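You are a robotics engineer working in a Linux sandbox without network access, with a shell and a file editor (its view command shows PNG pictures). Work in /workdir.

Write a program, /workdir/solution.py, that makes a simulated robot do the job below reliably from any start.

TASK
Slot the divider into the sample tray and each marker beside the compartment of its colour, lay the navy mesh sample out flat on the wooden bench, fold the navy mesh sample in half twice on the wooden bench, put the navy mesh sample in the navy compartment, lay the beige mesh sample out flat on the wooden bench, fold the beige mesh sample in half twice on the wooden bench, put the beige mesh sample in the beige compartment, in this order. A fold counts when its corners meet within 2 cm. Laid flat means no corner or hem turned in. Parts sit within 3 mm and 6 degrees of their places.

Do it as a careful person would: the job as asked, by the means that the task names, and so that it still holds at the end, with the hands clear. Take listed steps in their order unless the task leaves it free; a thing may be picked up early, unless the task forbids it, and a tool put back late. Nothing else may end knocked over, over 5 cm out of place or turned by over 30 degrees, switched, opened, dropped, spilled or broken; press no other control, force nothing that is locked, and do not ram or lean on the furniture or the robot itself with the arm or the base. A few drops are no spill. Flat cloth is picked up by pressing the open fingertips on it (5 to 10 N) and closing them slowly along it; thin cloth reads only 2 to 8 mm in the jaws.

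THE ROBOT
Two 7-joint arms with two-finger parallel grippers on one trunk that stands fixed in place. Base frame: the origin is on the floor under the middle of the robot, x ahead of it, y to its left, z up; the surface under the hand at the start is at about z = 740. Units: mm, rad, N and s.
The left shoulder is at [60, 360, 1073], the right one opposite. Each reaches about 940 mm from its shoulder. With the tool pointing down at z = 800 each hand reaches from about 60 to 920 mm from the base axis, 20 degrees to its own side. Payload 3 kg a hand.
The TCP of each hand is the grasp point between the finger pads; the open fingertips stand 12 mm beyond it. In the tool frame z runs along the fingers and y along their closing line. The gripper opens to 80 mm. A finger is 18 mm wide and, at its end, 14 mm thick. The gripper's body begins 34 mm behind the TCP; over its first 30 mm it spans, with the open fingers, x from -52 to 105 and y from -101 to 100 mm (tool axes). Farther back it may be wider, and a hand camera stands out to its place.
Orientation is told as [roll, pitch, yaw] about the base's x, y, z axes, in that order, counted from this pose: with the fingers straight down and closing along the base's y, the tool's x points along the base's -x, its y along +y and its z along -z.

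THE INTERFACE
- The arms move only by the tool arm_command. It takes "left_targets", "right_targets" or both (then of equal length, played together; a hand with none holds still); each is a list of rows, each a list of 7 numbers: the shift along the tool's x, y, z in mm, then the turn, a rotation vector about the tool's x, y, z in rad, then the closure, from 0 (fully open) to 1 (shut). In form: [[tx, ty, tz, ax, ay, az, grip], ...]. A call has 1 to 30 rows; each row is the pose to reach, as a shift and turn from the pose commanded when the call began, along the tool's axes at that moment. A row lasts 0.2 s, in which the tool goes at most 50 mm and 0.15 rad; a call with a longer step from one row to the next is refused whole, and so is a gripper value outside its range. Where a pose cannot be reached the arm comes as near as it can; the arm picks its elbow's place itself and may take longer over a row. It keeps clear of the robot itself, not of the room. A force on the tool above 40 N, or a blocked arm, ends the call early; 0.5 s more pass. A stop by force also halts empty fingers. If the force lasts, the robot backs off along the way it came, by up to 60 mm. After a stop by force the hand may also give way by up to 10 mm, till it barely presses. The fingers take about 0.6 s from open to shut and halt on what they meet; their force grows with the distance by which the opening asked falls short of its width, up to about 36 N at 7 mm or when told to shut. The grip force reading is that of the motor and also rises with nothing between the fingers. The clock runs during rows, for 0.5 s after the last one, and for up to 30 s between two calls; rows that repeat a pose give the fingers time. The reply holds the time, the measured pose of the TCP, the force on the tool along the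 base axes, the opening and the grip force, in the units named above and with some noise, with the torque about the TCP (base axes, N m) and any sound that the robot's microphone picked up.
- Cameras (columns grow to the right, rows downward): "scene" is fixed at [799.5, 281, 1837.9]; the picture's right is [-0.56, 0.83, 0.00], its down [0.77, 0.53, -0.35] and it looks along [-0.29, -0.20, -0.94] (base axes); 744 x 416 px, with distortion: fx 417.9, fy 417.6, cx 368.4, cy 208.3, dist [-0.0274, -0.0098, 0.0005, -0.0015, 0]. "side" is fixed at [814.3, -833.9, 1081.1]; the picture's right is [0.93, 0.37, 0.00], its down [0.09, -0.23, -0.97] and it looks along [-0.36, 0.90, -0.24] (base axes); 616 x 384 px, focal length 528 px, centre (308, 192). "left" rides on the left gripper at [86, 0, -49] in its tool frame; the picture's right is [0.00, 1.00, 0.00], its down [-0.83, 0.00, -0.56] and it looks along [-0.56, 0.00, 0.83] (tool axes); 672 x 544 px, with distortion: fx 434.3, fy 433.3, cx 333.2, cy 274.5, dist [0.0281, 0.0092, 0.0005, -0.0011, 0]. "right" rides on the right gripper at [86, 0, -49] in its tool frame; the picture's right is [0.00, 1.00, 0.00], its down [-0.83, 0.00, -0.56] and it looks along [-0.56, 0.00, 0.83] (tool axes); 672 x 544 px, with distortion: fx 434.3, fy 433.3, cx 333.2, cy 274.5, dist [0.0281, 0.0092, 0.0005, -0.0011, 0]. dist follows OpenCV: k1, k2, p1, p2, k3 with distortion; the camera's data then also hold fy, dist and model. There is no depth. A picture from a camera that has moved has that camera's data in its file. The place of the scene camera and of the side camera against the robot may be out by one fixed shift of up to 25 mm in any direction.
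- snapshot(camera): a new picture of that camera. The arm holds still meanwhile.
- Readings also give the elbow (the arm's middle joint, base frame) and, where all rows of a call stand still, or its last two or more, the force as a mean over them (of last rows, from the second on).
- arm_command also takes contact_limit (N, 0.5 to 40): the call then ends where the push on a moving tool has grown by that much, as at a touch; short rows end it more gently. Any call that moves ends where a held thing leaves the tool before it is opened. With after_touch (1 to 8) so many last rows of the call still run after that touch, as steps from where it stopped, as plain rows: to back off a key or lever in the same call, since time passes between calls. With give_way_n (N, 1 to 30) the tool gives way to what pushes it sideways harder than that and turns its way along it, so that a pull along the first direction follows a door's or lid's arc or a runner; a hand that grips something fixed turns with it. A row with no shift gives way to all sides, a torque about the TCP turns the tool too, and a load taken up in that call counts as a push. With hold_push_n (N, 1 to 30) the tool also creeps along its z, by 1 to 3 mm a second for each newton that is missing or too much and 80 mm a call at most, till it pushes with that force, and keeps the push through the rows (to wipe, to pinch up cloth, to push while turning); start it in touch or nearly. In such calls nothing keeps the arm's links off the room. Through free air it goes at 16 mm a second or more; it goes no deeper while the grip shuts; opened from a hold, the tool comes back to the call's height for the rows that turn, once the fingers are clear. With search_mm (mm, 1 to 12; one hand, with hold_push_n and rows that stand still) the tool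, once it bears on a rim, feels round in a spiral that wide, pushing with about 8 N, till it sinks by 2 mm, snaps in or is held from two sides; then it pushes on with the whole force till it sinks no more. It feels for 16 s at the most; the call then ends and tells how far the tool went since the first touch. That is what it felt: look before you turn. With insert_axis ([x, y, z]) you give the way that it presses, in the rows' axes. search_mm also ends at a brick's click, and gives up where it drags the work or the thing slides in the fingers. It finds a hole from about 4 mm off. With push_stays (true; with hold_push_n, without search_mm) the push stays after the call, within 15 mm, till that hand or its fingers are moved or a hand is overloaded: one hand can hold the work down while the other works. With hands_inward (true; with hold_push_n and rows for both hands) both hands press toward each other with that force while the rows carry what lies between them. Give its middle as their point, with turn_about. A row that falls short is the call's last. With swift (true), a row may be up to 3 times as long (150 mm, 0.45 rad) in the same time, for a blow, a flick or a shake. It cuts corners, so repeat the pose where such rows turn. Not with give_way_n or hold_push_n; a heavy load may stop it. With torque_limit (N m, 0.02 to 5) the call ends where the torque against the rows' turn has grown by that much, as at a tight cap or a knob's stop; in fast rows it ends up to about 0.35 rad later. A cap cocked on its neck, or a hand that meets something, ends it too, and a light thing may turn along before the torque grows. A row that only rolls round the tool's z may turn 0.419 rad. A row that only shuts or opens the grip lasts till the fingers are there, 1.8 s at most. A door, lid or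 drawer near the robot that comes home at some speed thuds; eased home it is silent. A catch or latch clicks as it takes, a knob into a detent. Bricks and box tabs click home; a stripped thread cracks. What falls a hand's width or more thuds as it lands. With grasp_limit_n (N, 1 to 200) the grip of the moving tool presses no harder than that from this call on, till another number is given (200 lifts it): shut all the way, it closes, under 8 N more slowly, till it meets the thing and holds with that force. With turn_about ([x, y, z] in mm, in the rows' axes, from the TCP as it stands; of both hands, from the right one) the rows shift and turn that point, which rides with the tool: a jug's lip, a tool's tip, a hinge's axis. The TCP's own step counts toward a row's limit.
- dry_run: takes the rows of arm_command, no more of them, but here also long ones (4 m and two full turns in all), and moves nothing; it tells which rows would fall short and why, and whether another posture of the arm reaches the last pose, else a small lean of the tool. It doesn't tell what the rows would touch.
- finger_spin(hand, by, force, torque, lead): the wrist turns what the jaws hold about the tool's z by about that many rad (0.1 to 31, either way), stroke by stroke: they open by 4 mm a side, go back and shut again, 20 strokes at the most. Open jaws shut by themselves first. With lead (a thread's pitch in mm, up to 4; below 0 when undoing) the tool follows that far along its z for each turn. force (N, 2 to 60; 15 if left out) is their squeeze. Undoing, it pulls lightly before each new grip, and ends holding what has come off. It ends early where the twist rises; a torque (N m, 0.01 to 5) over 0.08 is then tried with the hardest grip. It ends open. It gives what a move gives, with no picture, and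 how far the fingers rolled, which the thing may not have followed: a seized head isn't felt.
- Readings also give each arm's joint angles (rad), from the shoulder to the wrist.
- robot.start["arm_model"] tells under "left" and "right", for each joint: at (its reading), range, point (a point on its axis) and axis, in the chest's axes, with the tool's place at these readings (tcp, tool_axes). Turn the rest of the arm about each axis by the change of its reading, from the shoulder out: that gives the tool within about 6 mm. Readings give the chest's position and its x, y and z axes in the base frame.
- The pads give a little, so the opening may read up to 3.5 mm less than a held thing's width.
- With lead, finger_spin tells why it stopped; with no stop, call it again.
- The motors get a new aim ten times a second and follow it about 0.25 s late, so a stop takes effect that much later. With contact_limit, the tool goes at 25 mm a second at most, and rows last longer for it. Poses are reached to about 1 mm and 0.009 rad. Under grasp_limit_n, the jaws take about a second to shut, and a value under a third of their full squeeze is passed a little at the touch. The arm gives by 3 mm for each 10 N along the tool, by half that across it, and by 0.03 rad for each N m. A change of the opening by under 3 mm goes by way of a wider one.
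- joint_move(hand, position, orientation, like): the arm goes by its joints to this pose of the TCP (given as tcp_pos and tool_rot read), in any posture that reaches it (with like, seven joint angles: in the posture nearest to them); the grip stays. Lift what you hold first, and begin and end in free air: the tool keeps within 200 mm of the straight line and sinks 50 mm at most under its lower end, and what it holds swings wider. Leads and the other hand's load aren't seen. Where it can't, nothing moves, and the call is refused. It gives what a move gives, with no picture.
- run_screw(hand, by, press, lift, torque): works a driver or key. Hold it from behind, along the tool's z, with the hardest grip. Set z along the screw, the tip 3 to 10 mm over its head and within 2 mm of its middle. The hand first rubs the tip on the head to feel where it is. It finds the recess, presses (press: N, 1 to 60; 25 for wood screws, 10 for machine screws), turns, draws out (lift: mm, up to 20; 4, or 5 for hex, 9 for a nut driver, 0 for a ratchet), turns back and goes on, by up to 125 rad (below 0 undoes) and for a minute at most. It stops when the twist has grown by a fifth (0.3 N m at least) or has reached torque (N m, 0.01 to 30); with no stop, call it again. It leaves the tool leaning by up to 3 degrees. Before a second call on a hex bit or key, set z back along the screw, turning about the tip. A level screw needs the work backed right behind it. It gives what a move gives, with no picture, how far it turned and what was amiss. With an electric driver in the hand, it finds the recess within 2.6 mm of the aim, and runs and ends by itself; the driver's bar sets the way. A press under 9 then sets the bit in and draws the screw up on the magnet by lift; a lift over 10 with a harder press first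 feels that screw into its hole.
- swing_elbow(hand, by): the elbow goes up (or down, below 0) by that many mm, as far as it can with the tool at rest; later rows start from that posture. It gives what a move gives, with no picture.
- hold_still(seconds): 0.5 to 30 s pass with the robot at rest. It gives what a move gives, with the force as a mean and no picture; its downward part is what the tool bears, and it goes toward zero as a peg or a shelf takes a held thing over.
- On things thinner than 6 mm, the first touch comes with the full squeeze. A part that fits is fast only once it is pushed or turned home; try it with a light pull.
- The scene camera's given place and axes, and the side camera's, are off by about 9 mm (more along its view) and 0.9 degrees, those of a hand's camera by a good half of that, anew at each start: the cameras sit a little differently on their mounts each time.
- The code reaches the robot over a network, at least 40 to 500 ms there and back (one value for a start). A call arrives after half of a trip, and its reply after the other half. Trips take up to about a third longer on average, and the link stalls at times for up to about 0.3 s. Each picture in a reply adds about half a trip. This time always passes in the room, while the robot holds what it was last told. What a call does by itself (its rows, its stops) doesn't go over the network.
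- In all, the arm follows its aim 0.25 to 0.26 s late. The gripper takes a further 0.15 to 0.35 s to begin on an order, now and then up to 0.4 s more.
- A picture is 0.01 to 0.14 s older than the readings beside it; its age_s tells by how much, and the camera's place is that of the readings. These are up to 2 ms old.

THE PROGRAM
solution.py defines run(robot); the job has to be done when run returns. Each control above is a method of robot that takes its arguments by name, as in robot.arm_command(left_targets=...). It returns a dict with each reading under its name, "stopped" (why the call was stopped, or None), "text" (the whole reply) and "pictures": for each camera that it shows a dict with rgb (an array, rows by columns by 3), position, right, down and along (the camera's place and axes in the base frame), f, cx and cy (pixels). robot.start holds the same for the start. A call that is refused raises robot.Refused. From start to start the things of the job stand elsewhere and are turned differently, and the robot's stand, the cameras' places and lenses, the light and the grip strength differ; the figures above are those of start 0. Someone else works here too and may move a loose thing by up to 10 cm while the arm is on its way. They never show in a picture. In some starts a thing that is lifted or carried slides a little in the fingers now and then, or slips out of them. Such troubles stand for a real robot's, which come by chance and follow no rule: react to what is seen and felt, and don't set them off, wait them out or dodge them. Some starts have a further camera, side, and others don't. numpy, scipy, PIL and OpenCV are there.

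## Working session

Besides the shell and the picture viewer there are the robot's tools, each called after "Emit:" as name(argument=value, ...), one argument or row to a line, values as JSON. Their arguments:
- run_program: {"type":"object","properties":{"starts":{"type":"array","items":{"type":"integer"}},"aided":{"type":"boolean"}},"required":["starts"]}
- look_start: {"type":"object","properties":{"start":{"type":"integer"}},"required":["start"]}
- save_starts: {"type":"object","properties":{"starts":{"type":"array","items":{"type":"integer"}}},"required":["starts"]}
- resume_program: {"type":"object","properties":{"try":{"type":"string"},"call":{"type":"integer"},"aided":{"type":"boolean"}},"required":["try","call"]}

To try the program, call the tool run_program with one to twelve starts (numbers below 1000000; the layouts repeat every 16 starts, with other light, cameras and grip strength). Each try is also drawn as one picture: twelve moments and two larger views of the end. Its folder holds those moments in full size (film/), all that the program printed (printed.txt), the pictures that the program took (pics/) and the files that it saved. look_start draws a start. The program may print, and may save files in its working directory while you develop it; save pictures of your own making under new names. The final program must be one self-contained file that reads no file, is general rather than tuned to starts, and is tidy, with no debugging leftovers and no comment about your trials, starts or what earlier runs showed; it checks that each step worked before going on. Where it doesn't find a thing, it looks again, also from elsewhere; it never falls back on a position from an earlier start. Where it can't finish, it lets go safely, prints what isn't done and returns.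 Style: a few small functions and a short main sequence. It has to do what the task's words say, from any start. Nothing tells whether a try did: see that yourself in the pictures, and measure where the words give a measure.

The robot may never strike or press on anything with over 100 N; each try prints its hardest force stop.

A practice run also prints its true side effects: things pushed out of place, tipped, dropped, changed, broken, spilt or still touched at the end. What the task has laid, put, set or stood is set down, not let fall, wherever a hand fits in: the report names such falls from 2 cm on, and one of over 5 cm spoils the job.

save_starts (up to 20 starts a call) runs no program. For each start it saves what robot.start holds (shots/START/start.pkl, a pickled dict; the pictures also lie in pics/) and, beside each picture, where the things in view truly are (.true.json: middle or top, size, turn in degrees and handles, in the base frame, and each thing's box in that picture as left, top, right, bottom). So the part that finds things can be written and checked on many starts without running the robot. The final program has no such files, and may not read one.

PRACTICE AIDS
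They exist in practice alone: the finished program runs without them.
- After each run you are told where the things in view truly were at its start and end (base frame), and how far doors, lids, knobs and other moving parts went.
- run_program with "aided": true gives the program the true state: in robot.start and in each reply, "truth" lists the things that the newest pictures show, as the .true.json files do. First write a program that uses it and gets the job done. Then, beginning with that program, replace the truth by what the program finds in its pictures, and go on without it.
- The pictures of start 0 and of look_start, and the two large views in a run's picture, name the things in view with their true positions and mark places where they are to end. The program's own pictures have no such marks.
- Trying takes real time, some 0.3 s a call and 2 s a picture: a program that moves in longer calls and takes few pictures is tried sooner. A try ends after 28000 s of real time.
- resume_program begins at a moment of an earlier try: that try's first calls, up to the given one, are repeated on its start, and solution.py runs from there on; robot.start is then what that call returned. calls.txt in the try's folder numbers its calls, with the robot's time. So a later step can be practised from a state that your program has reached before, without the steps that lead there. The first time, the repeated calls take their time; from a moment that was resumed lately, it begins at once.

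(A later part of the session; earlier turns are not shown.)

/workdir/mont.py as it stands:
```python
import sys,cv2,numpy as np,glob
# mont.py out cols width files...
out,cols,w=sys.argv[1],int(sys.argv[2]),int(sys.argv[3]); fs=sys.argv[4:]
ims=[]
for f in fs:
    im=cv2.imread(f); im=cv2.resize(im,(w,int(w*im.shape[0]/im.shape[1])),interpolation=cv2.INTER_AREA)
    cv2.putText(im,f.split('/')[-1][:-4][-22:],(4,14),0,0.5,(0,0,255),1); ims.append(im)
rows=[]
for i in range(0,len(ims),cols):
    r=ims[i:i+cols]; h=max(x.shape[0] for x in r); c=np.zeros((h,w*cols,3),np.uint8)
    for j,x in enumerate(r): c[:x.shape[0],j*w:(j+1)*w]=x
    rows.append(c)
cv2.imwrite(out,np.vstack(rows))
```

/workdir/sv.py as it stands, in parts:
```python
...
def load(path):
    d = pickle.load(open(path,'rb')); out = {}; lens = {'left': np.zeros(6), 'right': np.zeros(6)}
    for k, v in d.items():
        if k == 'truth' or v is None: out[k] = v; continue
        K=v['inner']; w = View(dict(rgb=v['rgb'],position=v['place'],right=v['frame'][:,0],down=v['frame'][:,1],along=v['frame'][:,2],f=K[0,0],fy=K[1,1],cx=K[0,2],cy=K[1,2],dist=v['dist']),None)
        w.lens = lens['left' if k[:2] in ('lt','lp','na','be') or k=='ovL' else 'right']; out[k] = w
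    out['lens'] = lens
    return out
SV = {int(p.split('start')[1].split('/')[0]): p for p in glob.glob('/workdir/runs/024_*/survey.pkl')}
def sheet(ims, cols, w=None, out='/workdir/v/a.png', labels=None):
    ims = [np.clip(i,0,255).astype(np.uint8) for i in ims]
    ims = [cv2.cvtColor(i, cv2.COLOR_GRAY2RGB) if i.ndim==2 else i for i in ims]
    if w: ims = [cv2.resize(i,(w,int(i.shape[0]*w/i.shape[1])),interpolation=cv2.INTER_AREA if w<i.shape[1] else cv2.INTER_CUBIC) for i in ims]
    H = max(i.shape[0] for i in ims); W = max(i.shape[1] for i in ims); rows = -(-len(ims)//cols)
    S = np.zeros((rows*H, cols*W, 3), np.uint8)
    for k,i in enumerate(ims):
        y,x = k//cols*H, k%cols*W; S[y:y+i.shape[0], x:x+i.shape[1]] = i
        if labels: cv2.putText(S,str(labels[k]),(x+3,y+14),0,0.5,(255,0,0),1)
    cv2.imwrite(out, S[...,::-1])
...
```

Emit:
run_program(
  starts=[0,1,2,3,4,5,6,7,8,9,10,11],
)

```text
start 0: the program ran to its end; ended at 378 s after 207 calls; force stops 0; side effects: none; picture: runs/031_start0/film.png
truly, at the start (base frame, mm): tray divider middle [813.0, 50.0, 767.0], turned -90.0 degrees; navy marker middle [784.0, -104.0, 752.0], turned -119.0 degrees; beige marker middle [712.0, 119.0, 766.0], turned -161.0 degrees; navy mesh sample middle [456.0, 407.0, 756.0]; wooden bench top [723.0, -160.0, 740.0], turned -90.0 degrees; navy compartment top [503.0, -269.0, 746.0], turned -90.0 degrees; beige mesh sample middle [768.0, 385.0, 757.0]; beige compartment top [703.0, -269.0, 746.0], turned -90.0 degrees; sample tray middle [603.0, -300.0, 755.0], turned -90.0 degrees; divider rest middle [783.0, 50.0, 749.0], turned -90.0 degrees
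truly, at the end (base frame, mm): tray divider middle [813.0, 50.0, 767.0], turned -90.0 degrees; navy marker middle [784.0, -104.0, 752.0], turned -119.0 degrees; beige marker middle [712.0, 119.0, 766.0], turned -161.0 degrees; navy mesh sample middle [608.0, 134.0, 749.0]; wooden bench top [723.0, -160.0, 740.0], turned -90.0 degrees; navy compartment top [503.0, -269.0, 746.0], turned -90.0 degrees; beige mesh sample middle [767.0, 385.0, 757.0]; beige compartment top [703.0, -269.0, 746.0], turned -90.0 degrees; divider rest middle [783.0, 50.0, 749.0], turned -90.0 degrees; sample tray middle [603.0, -300.0, 755.0], turned -90.0 degrees

start 1: the program crashed; ended at 753 s after 439 calls; force stops 2, the hardest at 40 N; side effects: none; picture: runs/031_start1/film.png
truly, at the start (base frame, mm): tray divider middle [813.0, -100.0, 767.0], turned -90.0 degrees; navy marker middle [663.0, -133.0, 761.0], turned 16.0 degrees; beige marker middle [677.0, 32.0, 761.0], turned -131.0 degrees; navy mesh sample middle [456.0, 257.0, 756.0]; wooden bench top [723.0, -310.0, 740.0], turned -90.0 degrees; navy compartment top [503.0, -419.0, 746.0], turned -90.0 degrees; beige mesh sample middle [781.0, 281.0, 756.0]; beige compartment top [703.0, -419.0, 746.0], turned -90.0 degrees; sample tray middle [603.0, -450.0, 755.0], turned -90.0 degrees
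truly, at the end (base frame, mm): tray divider middle [813.0, -100.0, 767.0], turned -90.0 degrees; navy marker middle [707.0, -131.0, 761.0], turned 16.0 degrees; beige marker middle [653.0, -44.0, 747.0], turned 4.0 degrees; navy mesh sample middle [503.0, -419.0, 758.0]; wooden bench top [723.0, -310.0, 740.0], turned -90.0 degrees; navy compartment top [504.0, -419.0, 746.0], turned -90.0 degrees; beige mesh sample middle [630.0, -25.0, 749.0]; beige compartment top [704.0, -419.0, 746.0], turned -90.0 degrees
dev time limit

start 2: the program crashed; ended at 670 s after 402 calls; force stops 0; side effects: sample navy is still touched; sample beige is still touched; picture: runs/031_start2/film.png
truly, at the start (base frame, mm): tray divider middle [770.0, 3.0, 767.0], turned -87.0 degrees; navy marker middle [647.0, -62.0, 761.0], turned 11.0 degrees; beige marker middle [587.0, 71.0, 761.0], turned -93.0 degrees; navy mesh sample middle [406.0, 357.0, 756.0]; wooden bench top [673.0, -210.0, 740.0], turned -90.0 degrees; navy compartment top [453.0, -319.0, 746.0], turned -90.0 degrees; beige mesh sample middle [731.0, 338.0, 757.0]; beige compartment top [653.0, -319.0, 746.0], turned -90.0 degrees; sample tray middle [553.0, -350.0, 755.0], turned -90.0 degrees; divider rest middle [740.0, 1.0, 749.0], turned -87.0 degrees
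truly, at the end (base frame, mm): tray divider middle [770.0, 3.0, 767.0], turned -87.0 degrees; navy marker middle [659.0, -62.0, 761.0], turned 10.0 degrees; beige marker middle [649.0, 71.0, 747.0], turned -89.0 degrees; navy mesh sample middle [458.0, -108.0, 755.0]; wooden bench top [673.0, -210.0, 740.0], turned -90.0 degrees; navy compartment top [454.0, -319.0, 746.0], turned -90.0 degrees; beige mesh sample middle [577.0, 38.0, 750.0]; beige compartment top [654.0, -320.0, 746.0], turned -90.0 degrees; divider rest middle [740.0, 1.0, 749.0], turned -87.0 degrees; sample tray middle [554.0, -351.0, 755.0], turned -90.0 degrees
truly, parts that move: light switch rocker turns from -7 (shut) to 7 (open) degrees: 7 at the start, 7 to 7 on the way, 7 at the end
dev time limit

start 3: the program crashed; ended at 663 s after 379 calls; force stops 0; side effects: sample beige is still touched; picture: runs/031_start3/film.png
truly, at the start (base frame, mm): tray divider middle [763.0, -150.0, 767.0], turned -90.0 degrees; navy marker middle [633.0, -270.0, 761.0], turned 85.0 degrees; beige marker middle [690.0, -14.0, 767.0], turned -85.0 degrees; navy mesh sample middle [406.0, 206.0, 756.0]; wooden bench top [673.0, -360.0, 740.0], turned -90.0 degrees; navy compartment top [453.0, -469.0, 746.0], turned -90.0 degrees; beige mesh sample middle [732.0, 214.0, 756.0]; beige compartment top [653.0, -469.0, 746.0], turned -90.0 degrees; sample tray middle [553.0, -500.0, 755.0], turned -90.0 degrees; divider rest middle [733.0, -150.0, 749.0], turned -90.0 degrees
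truly, at the end (base frame, mm): tray divider middle [763.0, -150.0, 767.0], turned -90.0 degrees; navy marker middle [662.0, -273.0, 747.0], turned 93.0 degrees; beige marker middle [690.0, -14.0, 767.0], turned -85.0 degrees; navy mesh sample middle [454.0, -482.0, 761.0]; wooden bench top [673.0, -360.0, 740.0], turned -90.0 degrees; navy compartment top [453.0, -473.0, 746.0], turned -90.0 degrees; beige mesh sample middle [460.0, -95.0, 742.0]; beige compartment top [653.0, -474.0, 746.0], turned -90.0 degrees; divider rest middle [733.0, -150.0, 749.0], turned -90.0 degrees; sample tray middle [552.0, -505.0, 755.0], turned -90.0 degrees
dev time limit

start 4: the program ran to its end; ended at 544 s after 296 calls; force stops 1, the hardest at 42 N; side effects: none; picture: runs/031_start4/film.png
truly, at the start (base frame, mm): tray divider middle [813.0, 0.0, 767.0], turned -90.0 degrees; navy marker middle [742.0, -107.0, 770.0], turned -40.0 degrees; beige marker middle [674.0, 43.0, 761.0], turned 44.0 degrees; navy mesh sample middle [456.0, 357.0, 756.0]; wooden bench top [723.0, -210.0, 740.0], turned -90.0 degrees; navy compartment top [503.0, -319.0, 746.0], turned -90.0 degrees; beige mesh sample middle [779.0, 360.0, 756.0]; beige compartment top [703.0, -319.0, 746.0], turned -90.0 degrees; sample tray middle [603.0, -350.0, 755.0], turned -90.0 degrees; divider rest middle [783.0, 0.0, 749.0], turned -90.0 degrees
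truly, at the end (base frame, mm): tray divider middle [814.0, 0.0, 767.0], turned -90.0 degrees; navy marker middle [726.0, -135.0, 752.0], turned -26.0 degrees; beige marker middle [715.0, 33.0, 752.0], turned 71.0 degrees; navy mesh sample middle [616.0, 95.0, 750.0]; wooden bench top [723.0, -210.0, 740.0], turned -90.0 degrees; navy compartment top [503.0, -319.0, 746.0], turned -90.0 degrees; beige mesh sample middle [778.0, 357.0, 755.0]; beige compartment top [703.0, -319.0, 746.0], turned -90.0 degrees; divider rest middle [784.0, 0.0, 749.0], turned -90.0 degrees; sample tray middle [603.0, -350.0, 755.0], turned -90.0 degrees

start 5: the program crashed; ended at 554 s after 291 calls; force stops 0; side effects: none; picture: runs/031_start5/film.png
truly, at the start (base frame, mm): tray divider middle [758.0, -1.0, 767.0], turned -94.0 degrees; navy marker middle [673.0, -82.0, 770.0], turned -8.0 degrees; beige marker middle [709.0, 122.0, 770.0], turned -82.0 degrees; navy mesh sample middle [406.0, 356.0, 756.0]; wooden bench top [673.0, -210.0, 740.0], turned -90.0 degrees; navy compartment top [453.0, -319.0, 746.0], turned -90.0 degrees; beige mesh sample middle [724.0, 351.0, 756.0]; beige compartment top [653.0, -319.0, 746.0], turned -90.0 degrees; sample tray middle [553.0, -350.0, 755.0], turned -90.0 degrees; divider rest middle [728.0, 1.0, 749.0], turned -94.0 degrees
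truly, at the end (base frame, mm): tray divider middle [758.0, -1.0, 767.0], turned -94.0 degrees; navy marker middle [691.0, -81.0, 770.0], turned -2.0 degrees; beige marker middle [709.0, 122.0, 770.0], turned -82.0 degrees; navy mesh sample middle [572.0, 47.0, 748.0]; wooden bench top [673.0, -210.0, 740.0], turned -90.0 degrees; navy compartment top [453.0, -319.0, 746.0], turned -90.0 degrees; beige mesh sample middle [724.0, 351.0, 756.0]; beige compartment top [653.0, -319.0, 746.0], turned -90.0 degrees
dev time limit

start 6: the program ran to its end; ended at 350 s after 208 calls; force stops 0; side effects: sample navy on the floor; picture: runs/031_start6/film.png
truly, at the start (base frame, mm): tray divider middle [763.0, -200.0, 767.0], turned -90.0 degrees; navy marker middle [624.0, -290.0, 761.0], turned 51.0 degrees; beige marker middle [718.0, -128.0, 770.0], turned 152.0 degrees; navy mesh sample middle [406.0, 157.0, 756.0]; wooden bench top [673.0, -410.0, 740.0], turned -90.0 degrees; navy compartment top [453.0, -519.0, 746.0], turned -90.0 degrees; beige mesh sample middle [755.0, 159.0, 756.0]; beige compartment top [653.0, -519.0, 746.0], turned -90.0 degrees; sample tray middle [553.0, -550.0, 755.0], turned -90.0 degrees; divider rest middle [733.0, -200.0, 749.0], turned -90.0 degrees
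truly, at the end (base frame, mm): tray divider middle [764.0, -200.0, 767.0], turned -90.0 degrees; navy marker middle [666.0, -296.0, 752.0], turned 73.0 degrees; beige marker middle [718.0, -128.0, 770.0], turned 152.0 degrees; navy mesh sample middle [289.0, -198.0, 14.0]; wooden bench top [673.0, -410.0, 740.0], turned -90.0 degrees; navy compartment top [453.0, -519.0, 746.0], turned -90.0 degrees; beige mesh sample middle [755.0, 159.0, 756.0]; beige compartment top [653.0, -519.0, 746.0], turned -90.0 degrees; sample tray middle [553.0, -550.0, 755.0], turned -90.0 degrees
truly, parts that move: light switch rocker turns from -7 (shut) to 7 (open) degrees: 7 at the start, 7 to 7 on the way, 7 at the end

start 7: the program ran to its end; ended at 668 s after 383 calls; force stops 0; side effects: none; picture: runs/031_start7/film.png
truly, at the start (base frame, mm): tray divider middle [813.0, -50.0, 767.0], turned -90.0 degrees; navy marker middle [665.0, -65.0, 761.0], turned -81.0 degrees; beige marker middle [718.0, 60.0, 767.0], turned 13.0 degrees; navy mesh sample middle [456.0, 307.0, 756.0]; wooden bench top [723.0, -260.0, 740.0], turned -90.0 degrees; navy compartment top [503.0, -369.0, 746.0], turned -90.0 degrees; beige mesh sample middle [761.0, 333.0, 756.0]; beige compartment top [703.0, -369.0, 746.0], turned -90.0 degrees; sample tray middle [603.0, -400.0, 755.0], turned -90.0 degrees; divider rest middle [783.0, -50.0, 749.0], turned -90.0 degrees
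truly, at the end (base frame, mm): tray divider middle [813.0, -50.0, 767.0], turned -90.0 degrees; navy marker middle [665.0, -58.0, 747.0], turned -88.0 degrees; beige marker middle [717.0, 59.0, 766.0], turned 18.0 degrees; navy mesh sample middle [504.0, -371.0, 763.0]; wooden bench top [723.0, -260.0, 740.0], turned -90.0 degrees; navy compartment top [503.0, -367.0, 746.0], turned -90.0 degrees; beige mesh sample middle [690.0, -397.0, 762.0]; beige compartment top [703.0, -366.0, 746.0], turned -90.0 degrees; sample tray middle [603.0, -398.0, 755.0], turned -90.0 degrees; divider rest middle [783.0, -50.0, 749.0], turned -90.0 degrees

start 8: the program crashed; ended at 767 s after 467 calls; force stops 0; side effects: none; picture: runs/031_start8/film.png
truly, at the start (base frame, mm): tray divider middle [812.0, -66.0, 767.0], turned -91.0 degrees; navy marker middle [698.0, -178.0, 761.0], turned 83.0 degrees; beige marker middle [640.0, -13.0, 761.0], turned 62.0 degrees; navy mesh sample middle [456.0, 306.0, 756.0]; wooden bench top [723.0, -260.0, 740.0], turned -90.0 degrees; navy compartment top [503.0, -369.0, 746.0], turned -90.0 degrees; beige mesh sample middle [776.0, 333.0, 757.0]; beige compartment top [703.0, -369.0, 746.0], turned -90.0 degrees; sample tray middle [603.0, -400.0, 755.0], turned -90.0 degrees; divider rest middle [782.0, -66.0, 749.0], turned -91.0 degrees
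truly, at the end (base frame, mm): tray divider middle [812.0, -66.0, 767.0], turned -91.0 degrees; navy marker middle [716.0, -184.0, 752.0], turned 89.0 degrees; beige marker middle [690.0, -13.0, 747.0], turned 85.0 degrees; navy mesh sample middle [518.0, -375.0, 762.0]; wooden bench top [723.0, -260.0, 740.0], turned -90.0 degrees; navy compartment top [503.0, -369.0, 746.0], turned -90.0 degrees; beige mesh sample middle [531.0, -12.0, 745.0]; beige compartment top [703.0, -368.0, 746.0], turned -90.0 degrees
truly, parts that move: light switch rocker turns from -7 (shut) to 7 (open) degrees: 7 at the start, 7 to 7 on the way, 7 at the end
dev time limit

start 9: the program crashed; ended at 679 s after 393 calls; force stops 0; side effects: sample beige is still touched; picture: runs/031_start9/film.png
truly, at the start (base frame, mm): tray divider middle [820.0, -66.0, 767.0], turned -92.0 degrees; navy marker middle [777.0, -88.0, 770.0], turned -153.0 degrees; beige marker middle [731.0, -18.0, 768.0], turned -178.0 degrees; navy mesh sample middle [456.0, 307.0, 756.0]; wooden bench top [723.0, -260.0, 740.0], turned -90.0 degrees; navy compartment top [503.0, -369.0, 746.0], turned -90.0 degrees; beige mesh sample middle [757.0, 314.0, 756.0]; beige compartment top [703.0, -369.0, 746.0], turned -90.0 degrees; sample tray middle [603.0, -400.0, 755.0], turned -90.0 degrees; divider rest middle [790.0, -65.0, 749.0], turned -92.0 degrees
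truly, at the end (base frame, mm): tray divider middle [820.0, -66.0, 767.0], turned -92.0 degrees; navy marker middle [777.0, -88.0, 770.0], turned -153.0 degrees; beige marker middle [731.0, -18.0, 768.0], turned -178.0 degrees; navy mesh sample middle [500.0, -362.0, 756.0]; wooden bench top [723.0, -260.0, 740.0], turned -90.0 degrees; navy compartment top [503.0, -369.0, 746.0], turned -90.0 degrees; beige mesh sample middle [643.0, -361.0, 794.0]; beige compartment top [703.0, -369.0, 746.0], turned -90.0 degrees; sample tray middle [603.0, -400.0, 755.0], turned -90.0 degrees; divider rest middle [790.0, -65.0, 749.0], turned -92.0 degrees
dev time limit

start 10: the program crashed; ended at 700 s after 395 calls; force stops 0; side effects: none; picture: runs/031_start10/film.png
truly, at the start (base frame, mm): tray divider middle [767.0, -9.0, 767.0], turned -92.0 degrees; navy marker middle [713.0, -119.0, 770.0], turned 28.0 degrees; beige marker middle [620.0, 33.0, 761.0], turned 4.0 degrees; navy mesh sample middle [406.0, 357.0, 756.0]; wooden bench top [673.0, -210.0, 740.0], turned -90.0 degrees; navy compartment top [453.0, -319.0, 746.0], turned -90.0 degrees; beige mesh sample middle [712.0, 360.0, 756.0]; beige compartment top [653.0, -319.0, 746.0], turned -90.0 degrees; sample tray middle [553.0, -350.0, 755.0], turned -90.0 degrees; divider rest middle [737.0, -8.0, 749.0], turned -92.0 degrees
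truly, at the end (base frame, mm): tray divider middle [767.0, -9.0, 767.0], turned -92.0 degrees; navy marker middle [713.0, -119.0, 770.0], turned 28.0 degrees; beige marker middle [642.0, 32.0, 761.0], turned 0.0 degrees; navy mesh sample middle [450.0, -263.0, 760.0]; wooden bench top [673.0, -210.0, 740.0], turned -90.0 degrees; navy compartment top [453.0, -319.0, 746.0], turned -90.0 degrees; beige mesh sample middle [461.0, 60.0, 742.0]; beige compartment top [653.0, -319.0, 746.0], turned -90.0 degrees
truly, parts that move: light switch rocker turns from -7 (shut) to 7 (open) degrees: 7 at the start, 7 to 7 on the way, 7 at the end
dev time limit

start 11: the program crashed; ended at 684 s after 400 calls; force stops 0; side effects: sample beige is still touched; picture: runs/031_start11/film.png
truly, at the start (base frame, mm): tray divider middle [813.0, -50.0, 767.0], turned -90.0 degrees; navy marker middle [714.0, -122.0, 766.0], turned 176.0 degrees; beige marker middle [673.0, -19.0, 761.0], turned -153.0 degrees; navy mesh sample middle [456.0, 307.0, 756.0]; wooden bench top [723.0, -260.0, 740.0], turned -90.0 degrees; navy compartment top [503.0, -369.0, 746.0], turned -90.0 degrees; beige mesh sample middle [777.0, 330.0, 756.0]; beige compartment top [703.0, -369.0, 746.0], turned -90.0 degrees; sample tray middle [603.0, -400.0, 755.0], turned -90.0 degrees; divider rest middle [783.0, -50.0, 749.0], turned -90.0 degrees
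truly, at the end (base frame, mm): tray divider middle [813.0, -50.0, 767.0], turned -90.0 degrees; navy marker middle [716.0, -121.0, 766.0], turned 180.0 degrees; beige marker middle [710.0, -39.0, 752.0], turned -149.0 degrees; navy mesh sample middle [505.0, -363.0, 756.0]; wooden bench top [723.0, -260.0, 740.0], turned -90.0 degrees; navy compartment top [506.0, -374.0, 746.0], turned -91.0 degrees; beige mesh sample middle [588.0, -29.0, 746.0]; beige compartment top [706.0, -378.0, 746.0], turned -91.0 degrees; divider rest middle [783.0, -50.0, 749.0], turned -90.0 degrees; sample tray middle [606.0, -407.0, 755.0], turned -91.0 degrees
truly, parts that move: light switch rocker turns from -7 (shut) to 7 (open) degrees: 7 at the start, 7 to 7 on the way, 7 at the end
dev time limit
```

```bash
cd /workdir; for s in 0 1 2 3 4 5 6 7 8 9 10 11; do echo -n "== $s: "; grep -v '^  #' runs/031_start$s/log.txt | python3 -c "
import sys,re
o=[]
for l in sys.stdin:
    w=l.split()
    if w[0]=='see': o.append(w[1]+('F' if 'FLAT' in l else '')+('' if 'True' in l else '?'))
    elif w[0]=='lay': o.append(w[1]+(w[2] if w[1]=='hem' else ''))
    elif w[0]=='pinched': o.append(re.search(r'\[.*?\]',l)[0].replace(' ',''))
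    elif w[0]=='taut': o.append('T%d'%float(w[2]))
    elif w[0] in('fold1','fold2'): o.append(w[0].upper())
    elif w[0] in('gathered','stow','time','tip'): o.append(w[0]+'=%d'%float(w[1]))
    elif w[0] in ('P','TROUBLE','FAIL1','FAIL2','FAIL3','refused'): o.append('<'+l.strip()[:60]+'>')
print(' '.join(o))"; done
```

```text
== 0: <P 2.5 0 {}> s01 wide [8.6,4.8] T321 s02 wide s03 hem-1 s04 hem-1 s05 hem-1 s06 hem-1 s07 hem-1 s08 hem-1 s09 hem-1 s10 hem-1 s11 hem-1 s12 hem-1 <TROUBLE the navy sample would not lie flat>
== 1: <P 4 5 {'lean2': 0.45}> s01 wide [6.6,4.0] T374 s02 hem-1 [2.7,6.1] T307 s03? s04 hem-1 [3.2,6.3] T278 s05F [3.9,6.8] T276 FOLD1 s06 [9.0] FOLD2 s07 tip=756 gathered=8 stow=7 time=1062 <P 4 5 {'edge': 'far', 'depth': 50, 'gap': 68, 'lean2': 0.4}> s08 drag [6.2] s09 wide <refused it found no way there; nothing moved> s10 wide [4.4,5.2] T233 s11 wide [4.2,4.7] T447 s12? s13 wide [0.0,4.3] s14 wide [39.9,39.7] s15? s16 wide [0.0,4.3] s17 wide <refused it found no way there; nothing moved> s18 wide [4.6,3.9] T297 s19? s20 wide <refused it found no way there; nothing moved> s21 wide [4.3,4.4] T447
== 2: <P 6 0 {'lean': 0, 'lean2': 0}> s01? s02 wide [9.0,4.3] T323 s03 hem-1 [4.2,5.7] T259 s04 wide [6.9,4.2] T451 s05 wide s06 wide [0.0,6.6] s07 wide [9.3,4.3] T295 s08 hem-1 [7.5,5.2] T274 s09F <refused it found no way there; nothing moved> <FAIL1> s10F <refused it found no way there; nothing moved> <FAIL1> s11F <refused it found no way there; nothing moved> <FAIL1> s12F? s13F [8.9] FOLD2 s14? s15 tip=747 gathered=3 stow=3 time=1346 <P 6 0 {'edge': 'near', 'lean2': 0.4}> s16 drag [5.3] s17 wide [6.5,8.6] T388 s18? s19 wide s20 wide [6.0,9.7] T319 s21 wide [5.0,11.3] T296
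== 3: <P 2.5 5 {'depth': 40, 'gap': 60, 'lean2': 0.45}> s01 wide [6.7,4.5] T375 s02? s03 hem-1 [5.1,4.9] T259 s04F hem1 [4.1,4.6] T292 s05F [3.7,4.3] T275 FOLD1 s06 [10.1] FOLD2 s07 tip=754 gathered=9 stow=6 time=1138 <P 2.5 5 {'lean': 0.3, 'lean2': 0.5}> s08 drag [7.9] s09 wide [4.1,4.9] T425 s10? s11 hem-1 [4.1,4.1] T275 s12F hem1 [4.2,4.0] T276 s13F hem1 [4.2,4.3] T276 s14F hem1 [4.7,4.3] T276 s15F hem1 [4.0,4.2] T275
== 4: <P 4 0 {'edge': 'spine', 'depth': 45, 'gap': 62, 'lean2': 0.4> s01 wide [8.1,4.7] T371 s02? s03 wide [11.3,4.4] T324 s04 wide [14.3,8.1] T238 s05? s06 wide [12.2,12.2] T214 s07? s08 wide [6.9,6.2] T341 s09? s10 hem-1 [8.7,0.0] s11 wide [0.1,0.0] s12 wide [4.5,0.0] s13 wide [14.4,7.4] T274 s14? s15 wide s16 wide s17 wide <TROUBLE the navy sample would not lie flat>
== 5: <P 6 5 {'edge': 'far', 'depth': 50, 'gap': 68, 'lean2': 0.4}> s01 wide [8.3,4.1] T354 s02 wide [10.5,4.4] T290 s03? s04 wide [12.9,8.7] T260 s05? s06 wide [8.0,8.8] T286 s07 wide [9.7,8.9] T285 s08 wide [10.6,6.3] T275 s09 wide [0.1,7.7] s10 wide [7.0,8.4] T286 s11 wide [7.6,8.8] T235 s12 wide [7.4,4.4] T298 s13? s14 wide [6.3,5.0] T377
== 6: <P 2.5 0 {'edge': 'near', 'lean2': 0.4}> s01 wide [5.6,5.8] T374 s02 hem-1 [4.4,4.0] T275 s03 hem1 [4.0,4.0] T275 s04 wide [6.3,2.4] T274 s05 wide [4.0,4.3] T404 <TROUBLE the navy sample was not found>
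== 7: <P 4 5 {'lean': 0.3, 'lean2': 0.5}> s01 wide [5.3,6.8] T355 s02 hem-1 [4.6,4.6] T275 s03F [4.4,4.8] T276 FOLD1 s04 [10.9] FOLD2 s05 tip=765 gathered=11 stow=10 time=915 <P 4 5 {'depth': 40, 'gap': 60, 'lean2': 0.45}> s06 drag [9.6] s07 hem-1 [6.8,5.9] T252 s08 hem1 [8.4,5.5] T261 s09F [25.9,23.8] <FAIL1> s10F <refused it found no way there; nothing moved> <FAIL1> s11F <refused it found no way there; nothing moved> <FAIL1> s12F [8.8] FOLD2 s13? s14 tip=754 gathered=5 stow=6 time=1839
== 8: <P 6 0 {}> s01 wide [9.5,4.1] T321 s02 hem-1 [4.3,3.6] T275 s03 hem-1 [7.8,4.3] T275 s04 hem-1 [4.4,3.9] T279 s05F [4.4,4.1] T279 FOLD1 s06 [8.3] FOLD2 s07 tip=757 gathered=11 stow=9 time=1193 <P 6 0 {'edge': 'spine', 'depth': 45, 'gap': 62, 'lean2': 0.4> s08 drag [4.2] s09 wide s10 wide [3.9,6.1] T370 s11 wide s12 wide s13 wide s14 wide s15 wide [3.8,2.9] T379 s16? s17 hem-1 [5.1,4.5] T276 s18 hem1 [0.2,4.2] s19F [4.2,4.4] T275 FOLD1 s20
== 9: <P 2.5 5 {'lean2': 0.45}> s01 wide [7.4,9.2] T377 s02? s03 hem-1 [4.4,4.4] T291 s04? s05 hem1 [6.2,4.4] T263 s06F [4.2,4.3] T291 <FAIL1> s07F? s08F [4.6,4.2] T275 FOLD1 s09 [10.9] FOLD2 s10 tip=756 gathered=11 stow=10 time=1363 <P 2.5 5 {'edge': 'far', 'depth': 50, 'gap': 68, 'lean2': 0.4> s11 drag [10.7] s12 hem-1 [4.6,4.8] T274 s13F [4.3,5.5] T276 FOLD1 s14 [8.8] FOLD2 s15 tip=757 gathered=10
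== 10: <P 4 0 {'lean': 0, 'lean2': 0}> s01 wide [6.8,8.6] T370 s02? s03 hem-1 [4.3,4.3] T291 s04? s05 hem-1 [4.2,4.2] T274 s06 hem1 [0.0,4.3] s07 wide [0.3,6.0] s08 wide s09 hem1 [4.3,7.5] T276 s10F [4.4,4.9] T276 FOLD1 s11 [11.5] FOLD2 s12 tip=757 gathered=4 stow=3 time=1460 <P 4 0 {'edge': 'near', 'lean2': 0.4}> s13? s14 hem-1 [4.4,4.4] T275 s15F hem1 [4.2,4.1] T279 s16 hem-1 [5.4,4.4] T265 s17F hem1 [4.2,4.1] T275 s18F
== 11: <P 6 5 {'depth': 40, 'gap': 60, 'lean2': 0.45}> s01 wide [6.4,4.5] T380 s02 hem-1 [5.6,4.2] T244 s03? s04 wide [4.3,4.2] T416 s05 hem-1 <refused it found no way there; nothing moved> s06 hem-1 [4.2,5.9] T227 s07? s08 hem-1 [4.4,4.7] T275 s09F [4.0,3.5] T276 FOLD1 s10 [9.9] FOLD2 s11 tip=754 gathered=7 stow=6 time=1459 <P 6 5 {'lean': 0.3, 'lean2': 0.5}> s12 drag [4.6] s13 wide <refused it found no way there; nothing moved> s14 wide <refused it found no way there; nothing moved> s15 wide [5.0,5.0] T403 s16 wide [0.0,2.6] s17 wide [7.2,0.0] s18 wide [4.5,4.4] T289
```

```bash
cd /workdir && cat > ms.py <<'E'
import sys,cv2,numpy as np
# ms.py RUN cols width  start:n,n,n ...
run,cols,w=sys.argv[1],int(sys.argv[2]),int(sys.argv[3]); ims=[]
for a in sys.argv[4:]:
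    s,ns=a.split(':')
    for n in ns.split(','):
        for k in (range(int(n.split('-')[0]),int(n.split('-')[-1])+1)):
            im=cv2.imread(f'/workdir/runs/{run}_start{s}/s{k:02d}.jpg')
            if im is None: continue
            im=cv2.resize(im[70:-130,50:-50],(w,w*460//560),interpolation=cv2.INTER_AREA); cv2.putText(im,f'{s}:{k}',(2,14),0,0.5,(0,0,255),2); ims.append(im)
ims+=[ims[0]*0]*(-len(ims)%cols)
cv2.imwrite('/workdir/v/a.png',np.vstack([np.hstack(ims[i:i+cols]) for i in range(0,len(ims),cols)]))
E
python ms.py 031 7 230 0:2,3 1:2,4 2:3,4,7 3:3 4:3,4,6,8,10,11 5:2,4,6,7,8,12,14 6:2-5 7:2 8:2,3 9:3 10:3,5 11:2,4,5,6; grep -v "^  #" runs/031_start0/log.txt | sed -n 8,22p | cut -c1-150; tail -12 runs/031_start0/log.txt | cut -c1-170
```

```text
still left 0.96
still right [[-0.0, -0.0]]
pinched [8.6, 4.8] [[414.0, 509.0, 758.0], [469.0, 280.0, 756.0]]
taut 235.345 321.204 [0.3, -2.7, -0.5] [-0.2, 2.4, -0.4]
see s02 navy 68796 True [620.0, 129.0] 381 259 72.1 [120, 56, 6] 
lay wide 0
still left []
see s03 navy 67749 True [616.0, 128.0] 382 254 72.7 [120, 108, 56] 
lay hem -1
still left []
see s04 navy 67829 True [617.0, 128.0] 382 254 72.6 [120, 107, 56] 
lay hem -1
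still left []
see s05 navy 67793 True [617.0, 128.0] 381 254 72.5 [120, 108, 60] 
lay hem -1
  #200 snap left
  #201 arm_c 2s t=365  l [571.8, 204.5, 1151.3] f[0.3, -1.2, -0.2] w79.6
  #202 snap left
see s12 navy 67804 True [617.0, 128.0] 382 254 72.6 [120, 108, 60] 
lay hem -1
  #203 joint 3s t=368  l [433.1, 540.2, 1120.0] f[0.5, 0.5, 0.5] w79.6
  #204 joint 3s t=371  l [557.8, 294.8, 920.2] f[-0.4, 0.7, 0.2] w79.6
  #205 joint 5s t=375  r [472.9, 39.1, 919.8] f[-0.5, -0.5, -0.3] w80.1
  #206 arm_c 3s t=377  l [558.1, 294.2, 869.9] f[0.0, 0.0, -0.6] w79.6 r [471.9, 38.3, 869.4] f[-0.7, 0.2, -0.1] w80.1
  #207 snap left
still left []
TROUBLE the navy sample would not lie flat
```

View /workdir/v/a.png

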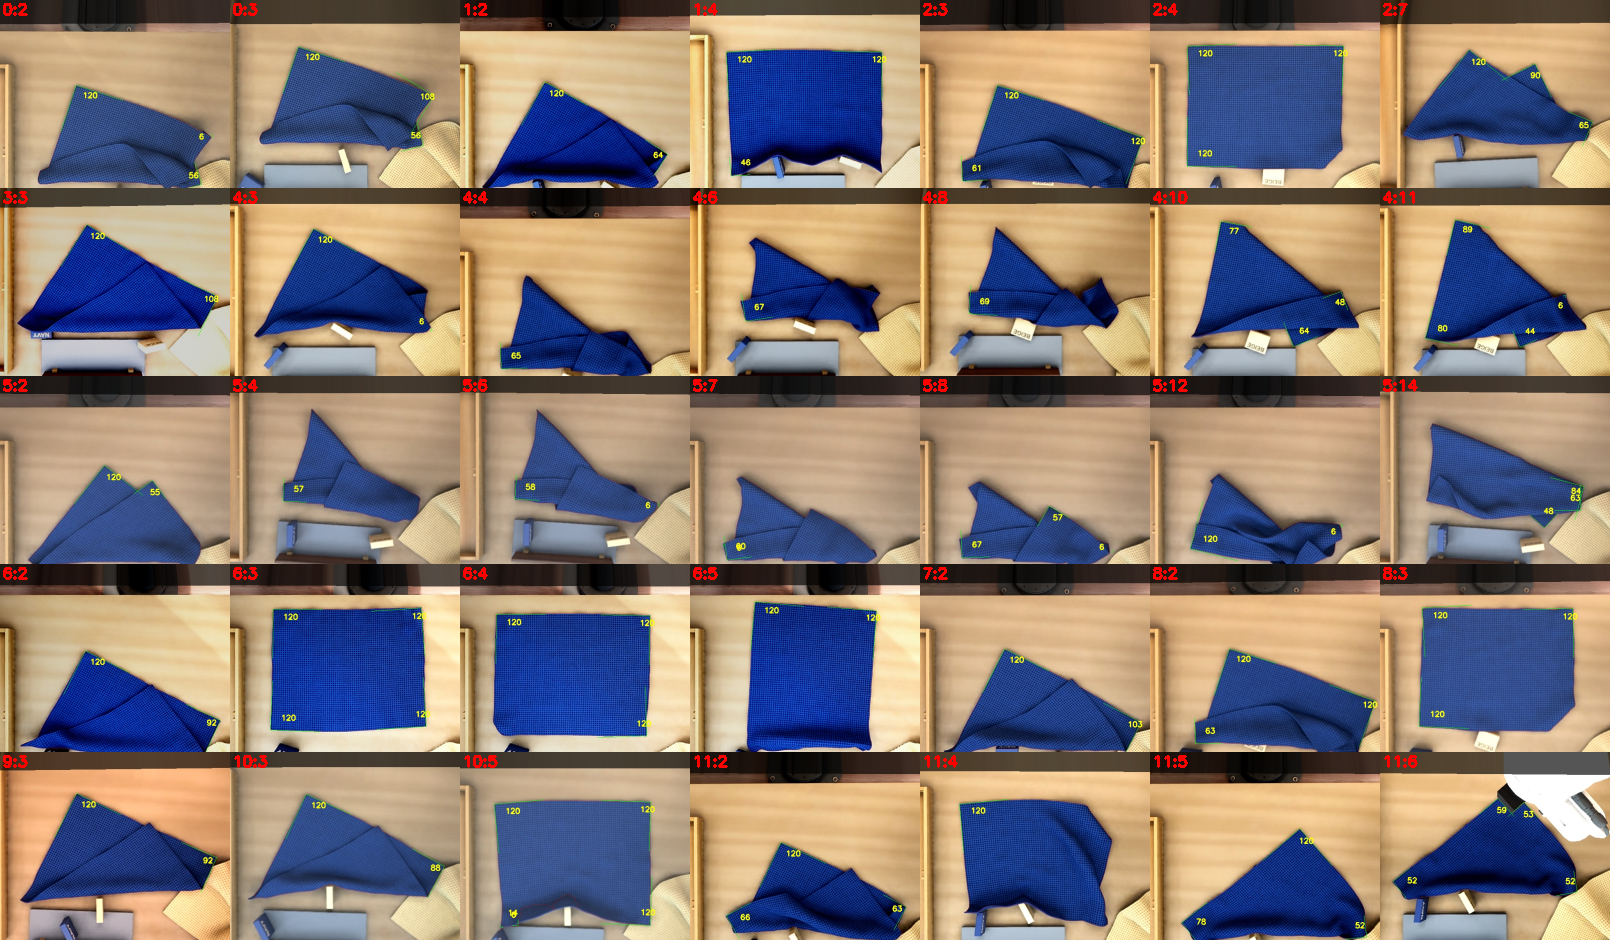

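```bash
cd /workdir && grep -A28 "see s05" runs/031_start6/log.txt | cut -c1-190; grep "see s0[34]" runs/031_start6/log.txt; grep -B6 -A3 "39.9, 39.7" runs/031_start1/log.txt | cut -c1-200;  grep -B5 -A1 "25.9, 23.8" runs/031_start7/log.txt | cut -c1-200; grep -B3 -m2 "refused" runs/031_start2/log.txt | cut -c1-150; grep "see s1[2-5]" runs/031_start3/log.txt; grep "see s1[5-8]" runs/031_start10/log.txt; python mont.py v/a.png 3 450 $(ls runs/031_start0/pics/*_left.png | tail -1) runs/031_start3/s13.jpg runs/031_start10/s17.jpg
```

```text
see s05 navy 105046 True [475.0, -135.0] 378 304 177.8 [120, 120] 
lay wide 0
  #126 joint 5s t=237  r [400.3, -690.1, 1119.7] f[0.2, -0.4, 0.0] w79.5
  #127 joint 8s t=243  l [340.9, 6.5, 919.8] f[0.2, -0.6, -0.4] w79.6
  #128 joint 4s t=246  r [619.8, -250.3, 919.7] f[-0.7, -0.3, 0.0] w79.5
  #129 arm_c 1s t=247  l [342.6, 5.8, 872.0] f[-0.1, -0.6, -0.4] w79.6 r [619.6, -247.9, 872.2] f[-0.4, -0.9, -0.3] w79.5
  #130 snap left
still left [[1.0, -1.0]]
  #131 snap right
still right 1.0
  #132 arm_c 3s t=249  l [341.3, 6.4, 781.1] f[0.8, -0.5, -0.5] w49.8 r [621.2, -249.7, 781.1] f[0.2, 0.3, 0.2] w55.7
  #133 arm_c 7s t=251  l [339.3, 5.2, 759.4] f[0.8, -0.4, -0.7] w49.8 r [618.4, -247.6, 759.1] f[-0.2, -0.8, 0.3] w55.7
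  #134 arm_c 7s t=252  l [339.9, 5.6, 755.5] f[-1.9, 0.1, 4.7] w49.8 r [618.7, -248.1, 755.5] f[-2.4, -0.5, 6.7] w55.7
  #135 arm_c 19s t=256  l [358.6, 3.5, 755.4] f[-2.1, -0.4, 6.0] w4.0 r [618.8, -247.9, 755.8] f[-1.3, -1.1, 7.3] w4.3
pinched [4.0, 4.3] [[359.0, 4.0, 755.0], [619.0, -248.0, 756.0]]
  #136 arm_c 27s t=261  l [324.1, 32.4, 1124.9] f[0.0, 0.0, -0.8] w4.0 r [324.7, -330.5, 1126.8] f[-0.1, 0.4, -1.3] w4.3
  #137 arm_c 13s t=263  l [321.1, 49.2, 1127.8] f[0.1, 0.0, -0.1] w4.0 r [323.3, -355.3, 1130.3] f[-0.7, 1.7, -0.3] w4.3
taut 361.809 404.506 [0.1, 0.0, -0.1] [-0.7, 1.7, -0.3]
  #138 arm_c 10s t=265  l [286.0, 48.0, 1047.1] f[-0.5, -0.4, -0.2] w4.0 r [292.4, -346.3, 1037.5] f[0.2, 1.0, 0.1] w4.3
  #139 arm_c 8s t=266  l [286.6, 48.0, 1047.2] f[-0.4, 0.6, -0.4] w55.7 r [292.5, -345.8, 1037.0] f[0.5, -0.9, 0.6] w56.4
  #140 arm_c 10s t=268  l [287.7, 47.3, 1215.4] f[0.1, 0.4, 0.1] w79.5 r [293.4, -346.1, 1208.5] f[-0.4, 0.6, 0.0] w80.0
  #141 joint 8s t=275  l [383.2, 290.3, 1119.3] f[-1.2, 1.1, -0.1] w79.5
  #142 joint 3s t=278  r [453.9, -149.6, 1151.5] f[-0.7, 0.8, -0.5] w80.0
  #143 hold_ 2s t=279 
  #144 snap right
  #145 arm_c 2s t=280  r [424.8, -165.0, 1152.2] f[-0.5, -0.1, -0.2] w80.0
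  #146 snap right
  #147 arm_c 2s t=282  r [430.2, -66.4, 1151.0] f[-0.5, -0.4, -0.4] w80.0
  #148 snap right
see s03 navy 110807 True [447.0, -143.0] 379 302 90.5 [120, 120, 120, 120] 
see s04 navy 112120 True [459.0, -158.0] 382 300 89.8 [120, 120, 120] 
  #327 snap right
still right []
  #328 arm_c 5s t=552  l [661.1, 97.4, 784.7] f[-0.6, -0.3, -0.7] w49.9 r [702.8, -268.1, 786.2] f[0.1, 0.2, -0.2] w49.5
  #329 arm_c 5s t=553 stopped in row 3 (right hand): the force on the tool passed  l [661.1, 97.5, 782.4] f[0.2, -0.5, -0.5] w49.9 r [703.0, -268.3, 782.5] f[-0.1, -0.2, 1.0] w49.5
  #330 arm_c 10s t=555  l [661.2, 97.4, 771.6] f[0.2, -0.7, 0.3] w49.9 r [703.1, -268.1, 782.1] f[-2.6, 0.7, 5.8] w50.0
  #331 arm_c 7s t=556 stopped in row 3 (right hand): the force on the tool passed  l [660.1, 96.6, 769.8] f[0.6, 0.5, -0.5] w39.9 r [703.1, -267.5, 782.1] f[0.2, 0.1, 0.7] w39.7
pinched [39.9, 39.7] [[660.0, 97.0, 770.0], [703.0, -268.0, 782.0]]
  #332 arm_c 10s t=560  l [375.1, 133.0, 1129.1] f[0.4, 0.5, 0.5] w0.0 r [374.3, -235.5, 1129.0] f[0.7, 0.6, -1.0] w0.1
  #333 arm_c 8s t=565  l [664.6, 129.7, 768.7] f[0.3, -1.3, 0.6] w0.0 r [661.5, -230.5, 767.2] f[0.2, 0.2, -0.2] w0.1
  #334 arm_c 9s t=566  l [664.6, 130.0, 768.4] f[-0.1, -0.2, 0.4] w55.7 r [661.4, -230.7, 767.3] f[-0.5, 0.7, 0.0] w56.5
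still right [[-2.0, -2.0]]
  #262 arm_c 4s t=467  l [394.6, 157.6, 784.1] f[0.1, 0.3, 0.7] w49.6 r [390.1, -140.9, 785.4] f[0.0, -0.2, -1.4] w49.9
  #263 arm_c 4s t=470  l [393.9, 158.6, 756.9] f[0.2, 0.0, -0.1] w49.6 r [388.5, -141.0, 756.8] f[-0.8, 0.4, -1.3] w49.9
  #264 arm_c 5s t=471  l [394.1, 158.1, 755.5] f[-0.6, 1.8, 7.1] w49.6 r [388.8, -140.8, 755.4] f[-0.2, -0.5, 5.5] w49.9
  #265 arm_c 7s t=473 stopped in row 7 (left hand): the arm was blocked (forearm o l [394.8, 157.0, 755.8] f[-0.2, 0.0, 1.3] w25.9 r [388.9, -138.8, 755.9] f[0.2, 0.6, 1.7] w23.8
pinched [25.9, 23.8] [[395.0, 157.0, 756.0], [389.0, -139.0, 756.0]]
  #266 arm_c 6s t=476  l [377.1, 149.2, 1049.8] f[-0.6, -0.6, -0.1] w0.0 r [376.2, -147.2, 1050.2] f[0.3, -1.0, 0.5] w0.0
  #186 arm_c 2s t=331  l [432.5, 135.8, 1151.7] f[0.1, -0.2, 0.5] w80.1
  #187 snap left
see s09 navy 112638 True [449.0, 44.0] 380 301 91.5 [120, 120, 120, 120] FLAT
refused it found no way there; nothing moved
--
  #194 snap left
see s10 navy 112695 True [449.0, 44.0] 379 301 91.5 [120, 120, 120, 120] FLAT
  #195 joint 4s t=340  l [384.4, 491.7, 1120.1] f[0.8, -0.4, -0.3] w80.1
refused it found no way there; nothing moved
see s12 beige 112272 True [447.0, -98.0] 381 301 89.6 [120, 120, 120, 120] FLAT
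see s13 beige 113281 True [462.0, -93.0] 382 300 90.3 [120, 120, 120, 120] FLAT
see s14 beige 112497 True [461.0, -92.0] 381 301 92.1 [120, 120, 120, 120] FLAT
see s15 beige 112834 True [462.0, -90.0] 381 301 91.4 [120, 120, 120, 120] FLAT
see s15 beige 112876 True [446.0, 47.0] 382 303 91.4 [120, 120, 120, 120] FLAT
see s16 beige 110932 True [461.0, 56.0] 379 301 89.8 [120, 120, 120, 48] 
see s17 beige 111843 True [444.0, 49.0] 383 300 90.9 [120, 120, 120, 120] FLAT
see s18 beige 112780 True [461.0, 58.0] 383 303 91.2 [120, 120, 120, 120] FLAT
```

View /workdir/v/a.png

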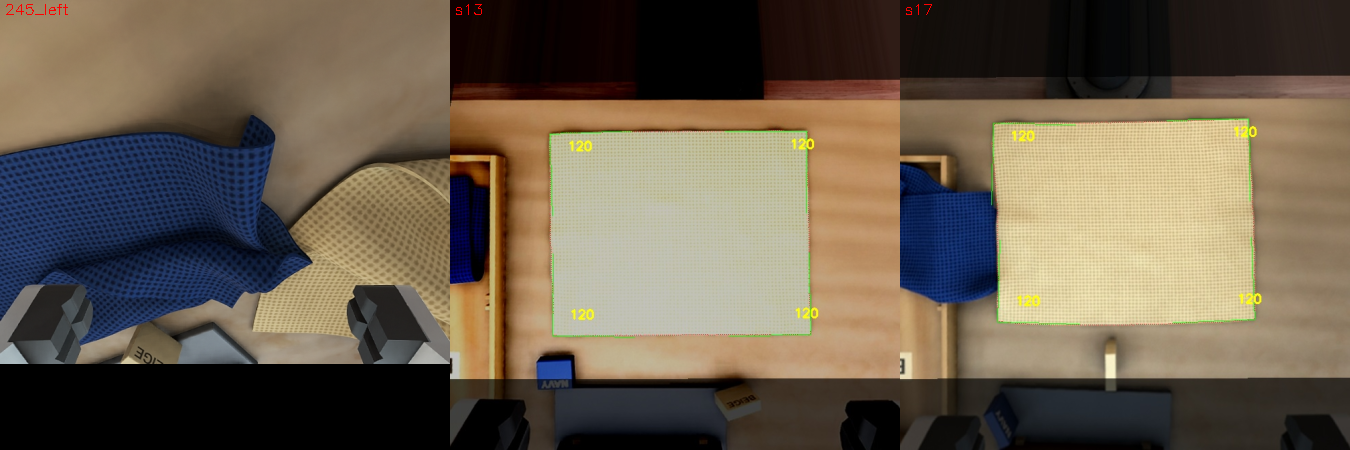

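```bash
cd /workdir && head -5 runs/031_start6/calls.txt | cut -c1-250; grep -n -E "^ *(15[5-9]|16[0-9])" runs/031_start6/calls.txt | cut -c1-250 | head -30; grep -i -h "block" runs/031_start*/calls.txt | cut -c1-300 | head; python - <<'E'
import pickle
d=pickle.load(open('/workdir/shots/0/start.pkl','rb')); m=d['arm_model']['left']
print(m['range']); print(m['point']); print(m['axis']); print(m['at'])
E
```

```text
1 2.5 s joint_move
2 4.4 s joint_move
3 5.5 s hold_still
4 5.6 s snapshot
5 8.1 s joint_move
155:155 288.0 s snapshot
156:156 291.1 s joint_move
157:157 292.2 s hold_still
158:158 292.3 s snapshot
159:159 293.7 s arm_command
160:160 293.9 s snapshot
161:161 295.5 s arm_command
162:162 295.6 s snapshot
163:163 299.1 s joint_move
164:164 300.8 s joint_move
165:165 301.9 s hold_still
166:166 302.0 s snapshot
167:167 303.4 s arm_command
168:168 303.5 s snapshot
169:169 305.2 s arm_command
[[-2.86234, 2.86234], [-1.72788, 1.72788], [-2.86234, 2.86234], [0.10472, 3.03687], [-2.86234, 2.86234], [-0.57596, 3.12414], [-3.64774, 2.07694]]
[[60.0, 360.0, 0.0], [60.0, 360.0, 0.0], [4.7, 365.5, 311.1], [84.3, 349.4, 325.5], [431.9, 283.0, 155.0], [431.9, 283.0, 155.0], [518.4, 267.0, 48.0]]
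[[0.0, 0.0, -1.0], [0.0992, 0.9951, 0.0], [0.1749, -0.0174, -0.9844], [0.1957, 0.9805, 0.0174], [-0.7764, 0.1441, 0.6136], [0.1824, 0.9832, 0.0], [-0.0001, 0.0, 1.0]]
[0.09948, -0.17663, 0.09913, 2.40733, 0.02199, 0.91019, 0.18378]
```

```bash
cd /workdir && ls runs/031_start7/film; python mont.py v/a.png 2 744 runs/031_start7/film/09*.png runs/031_start7/film/10*.png runs/031_start6/film/09*.png runs/031_start6/film/10*.png
```

```text
00_0s.png
01_27s.png
02_53s.png
03_94s.png
04_124s.png
05_159s.png
06_200s.png
07_251s.png
08_313s.png
09_434s.png
10_544s.png
11_668s.png
```

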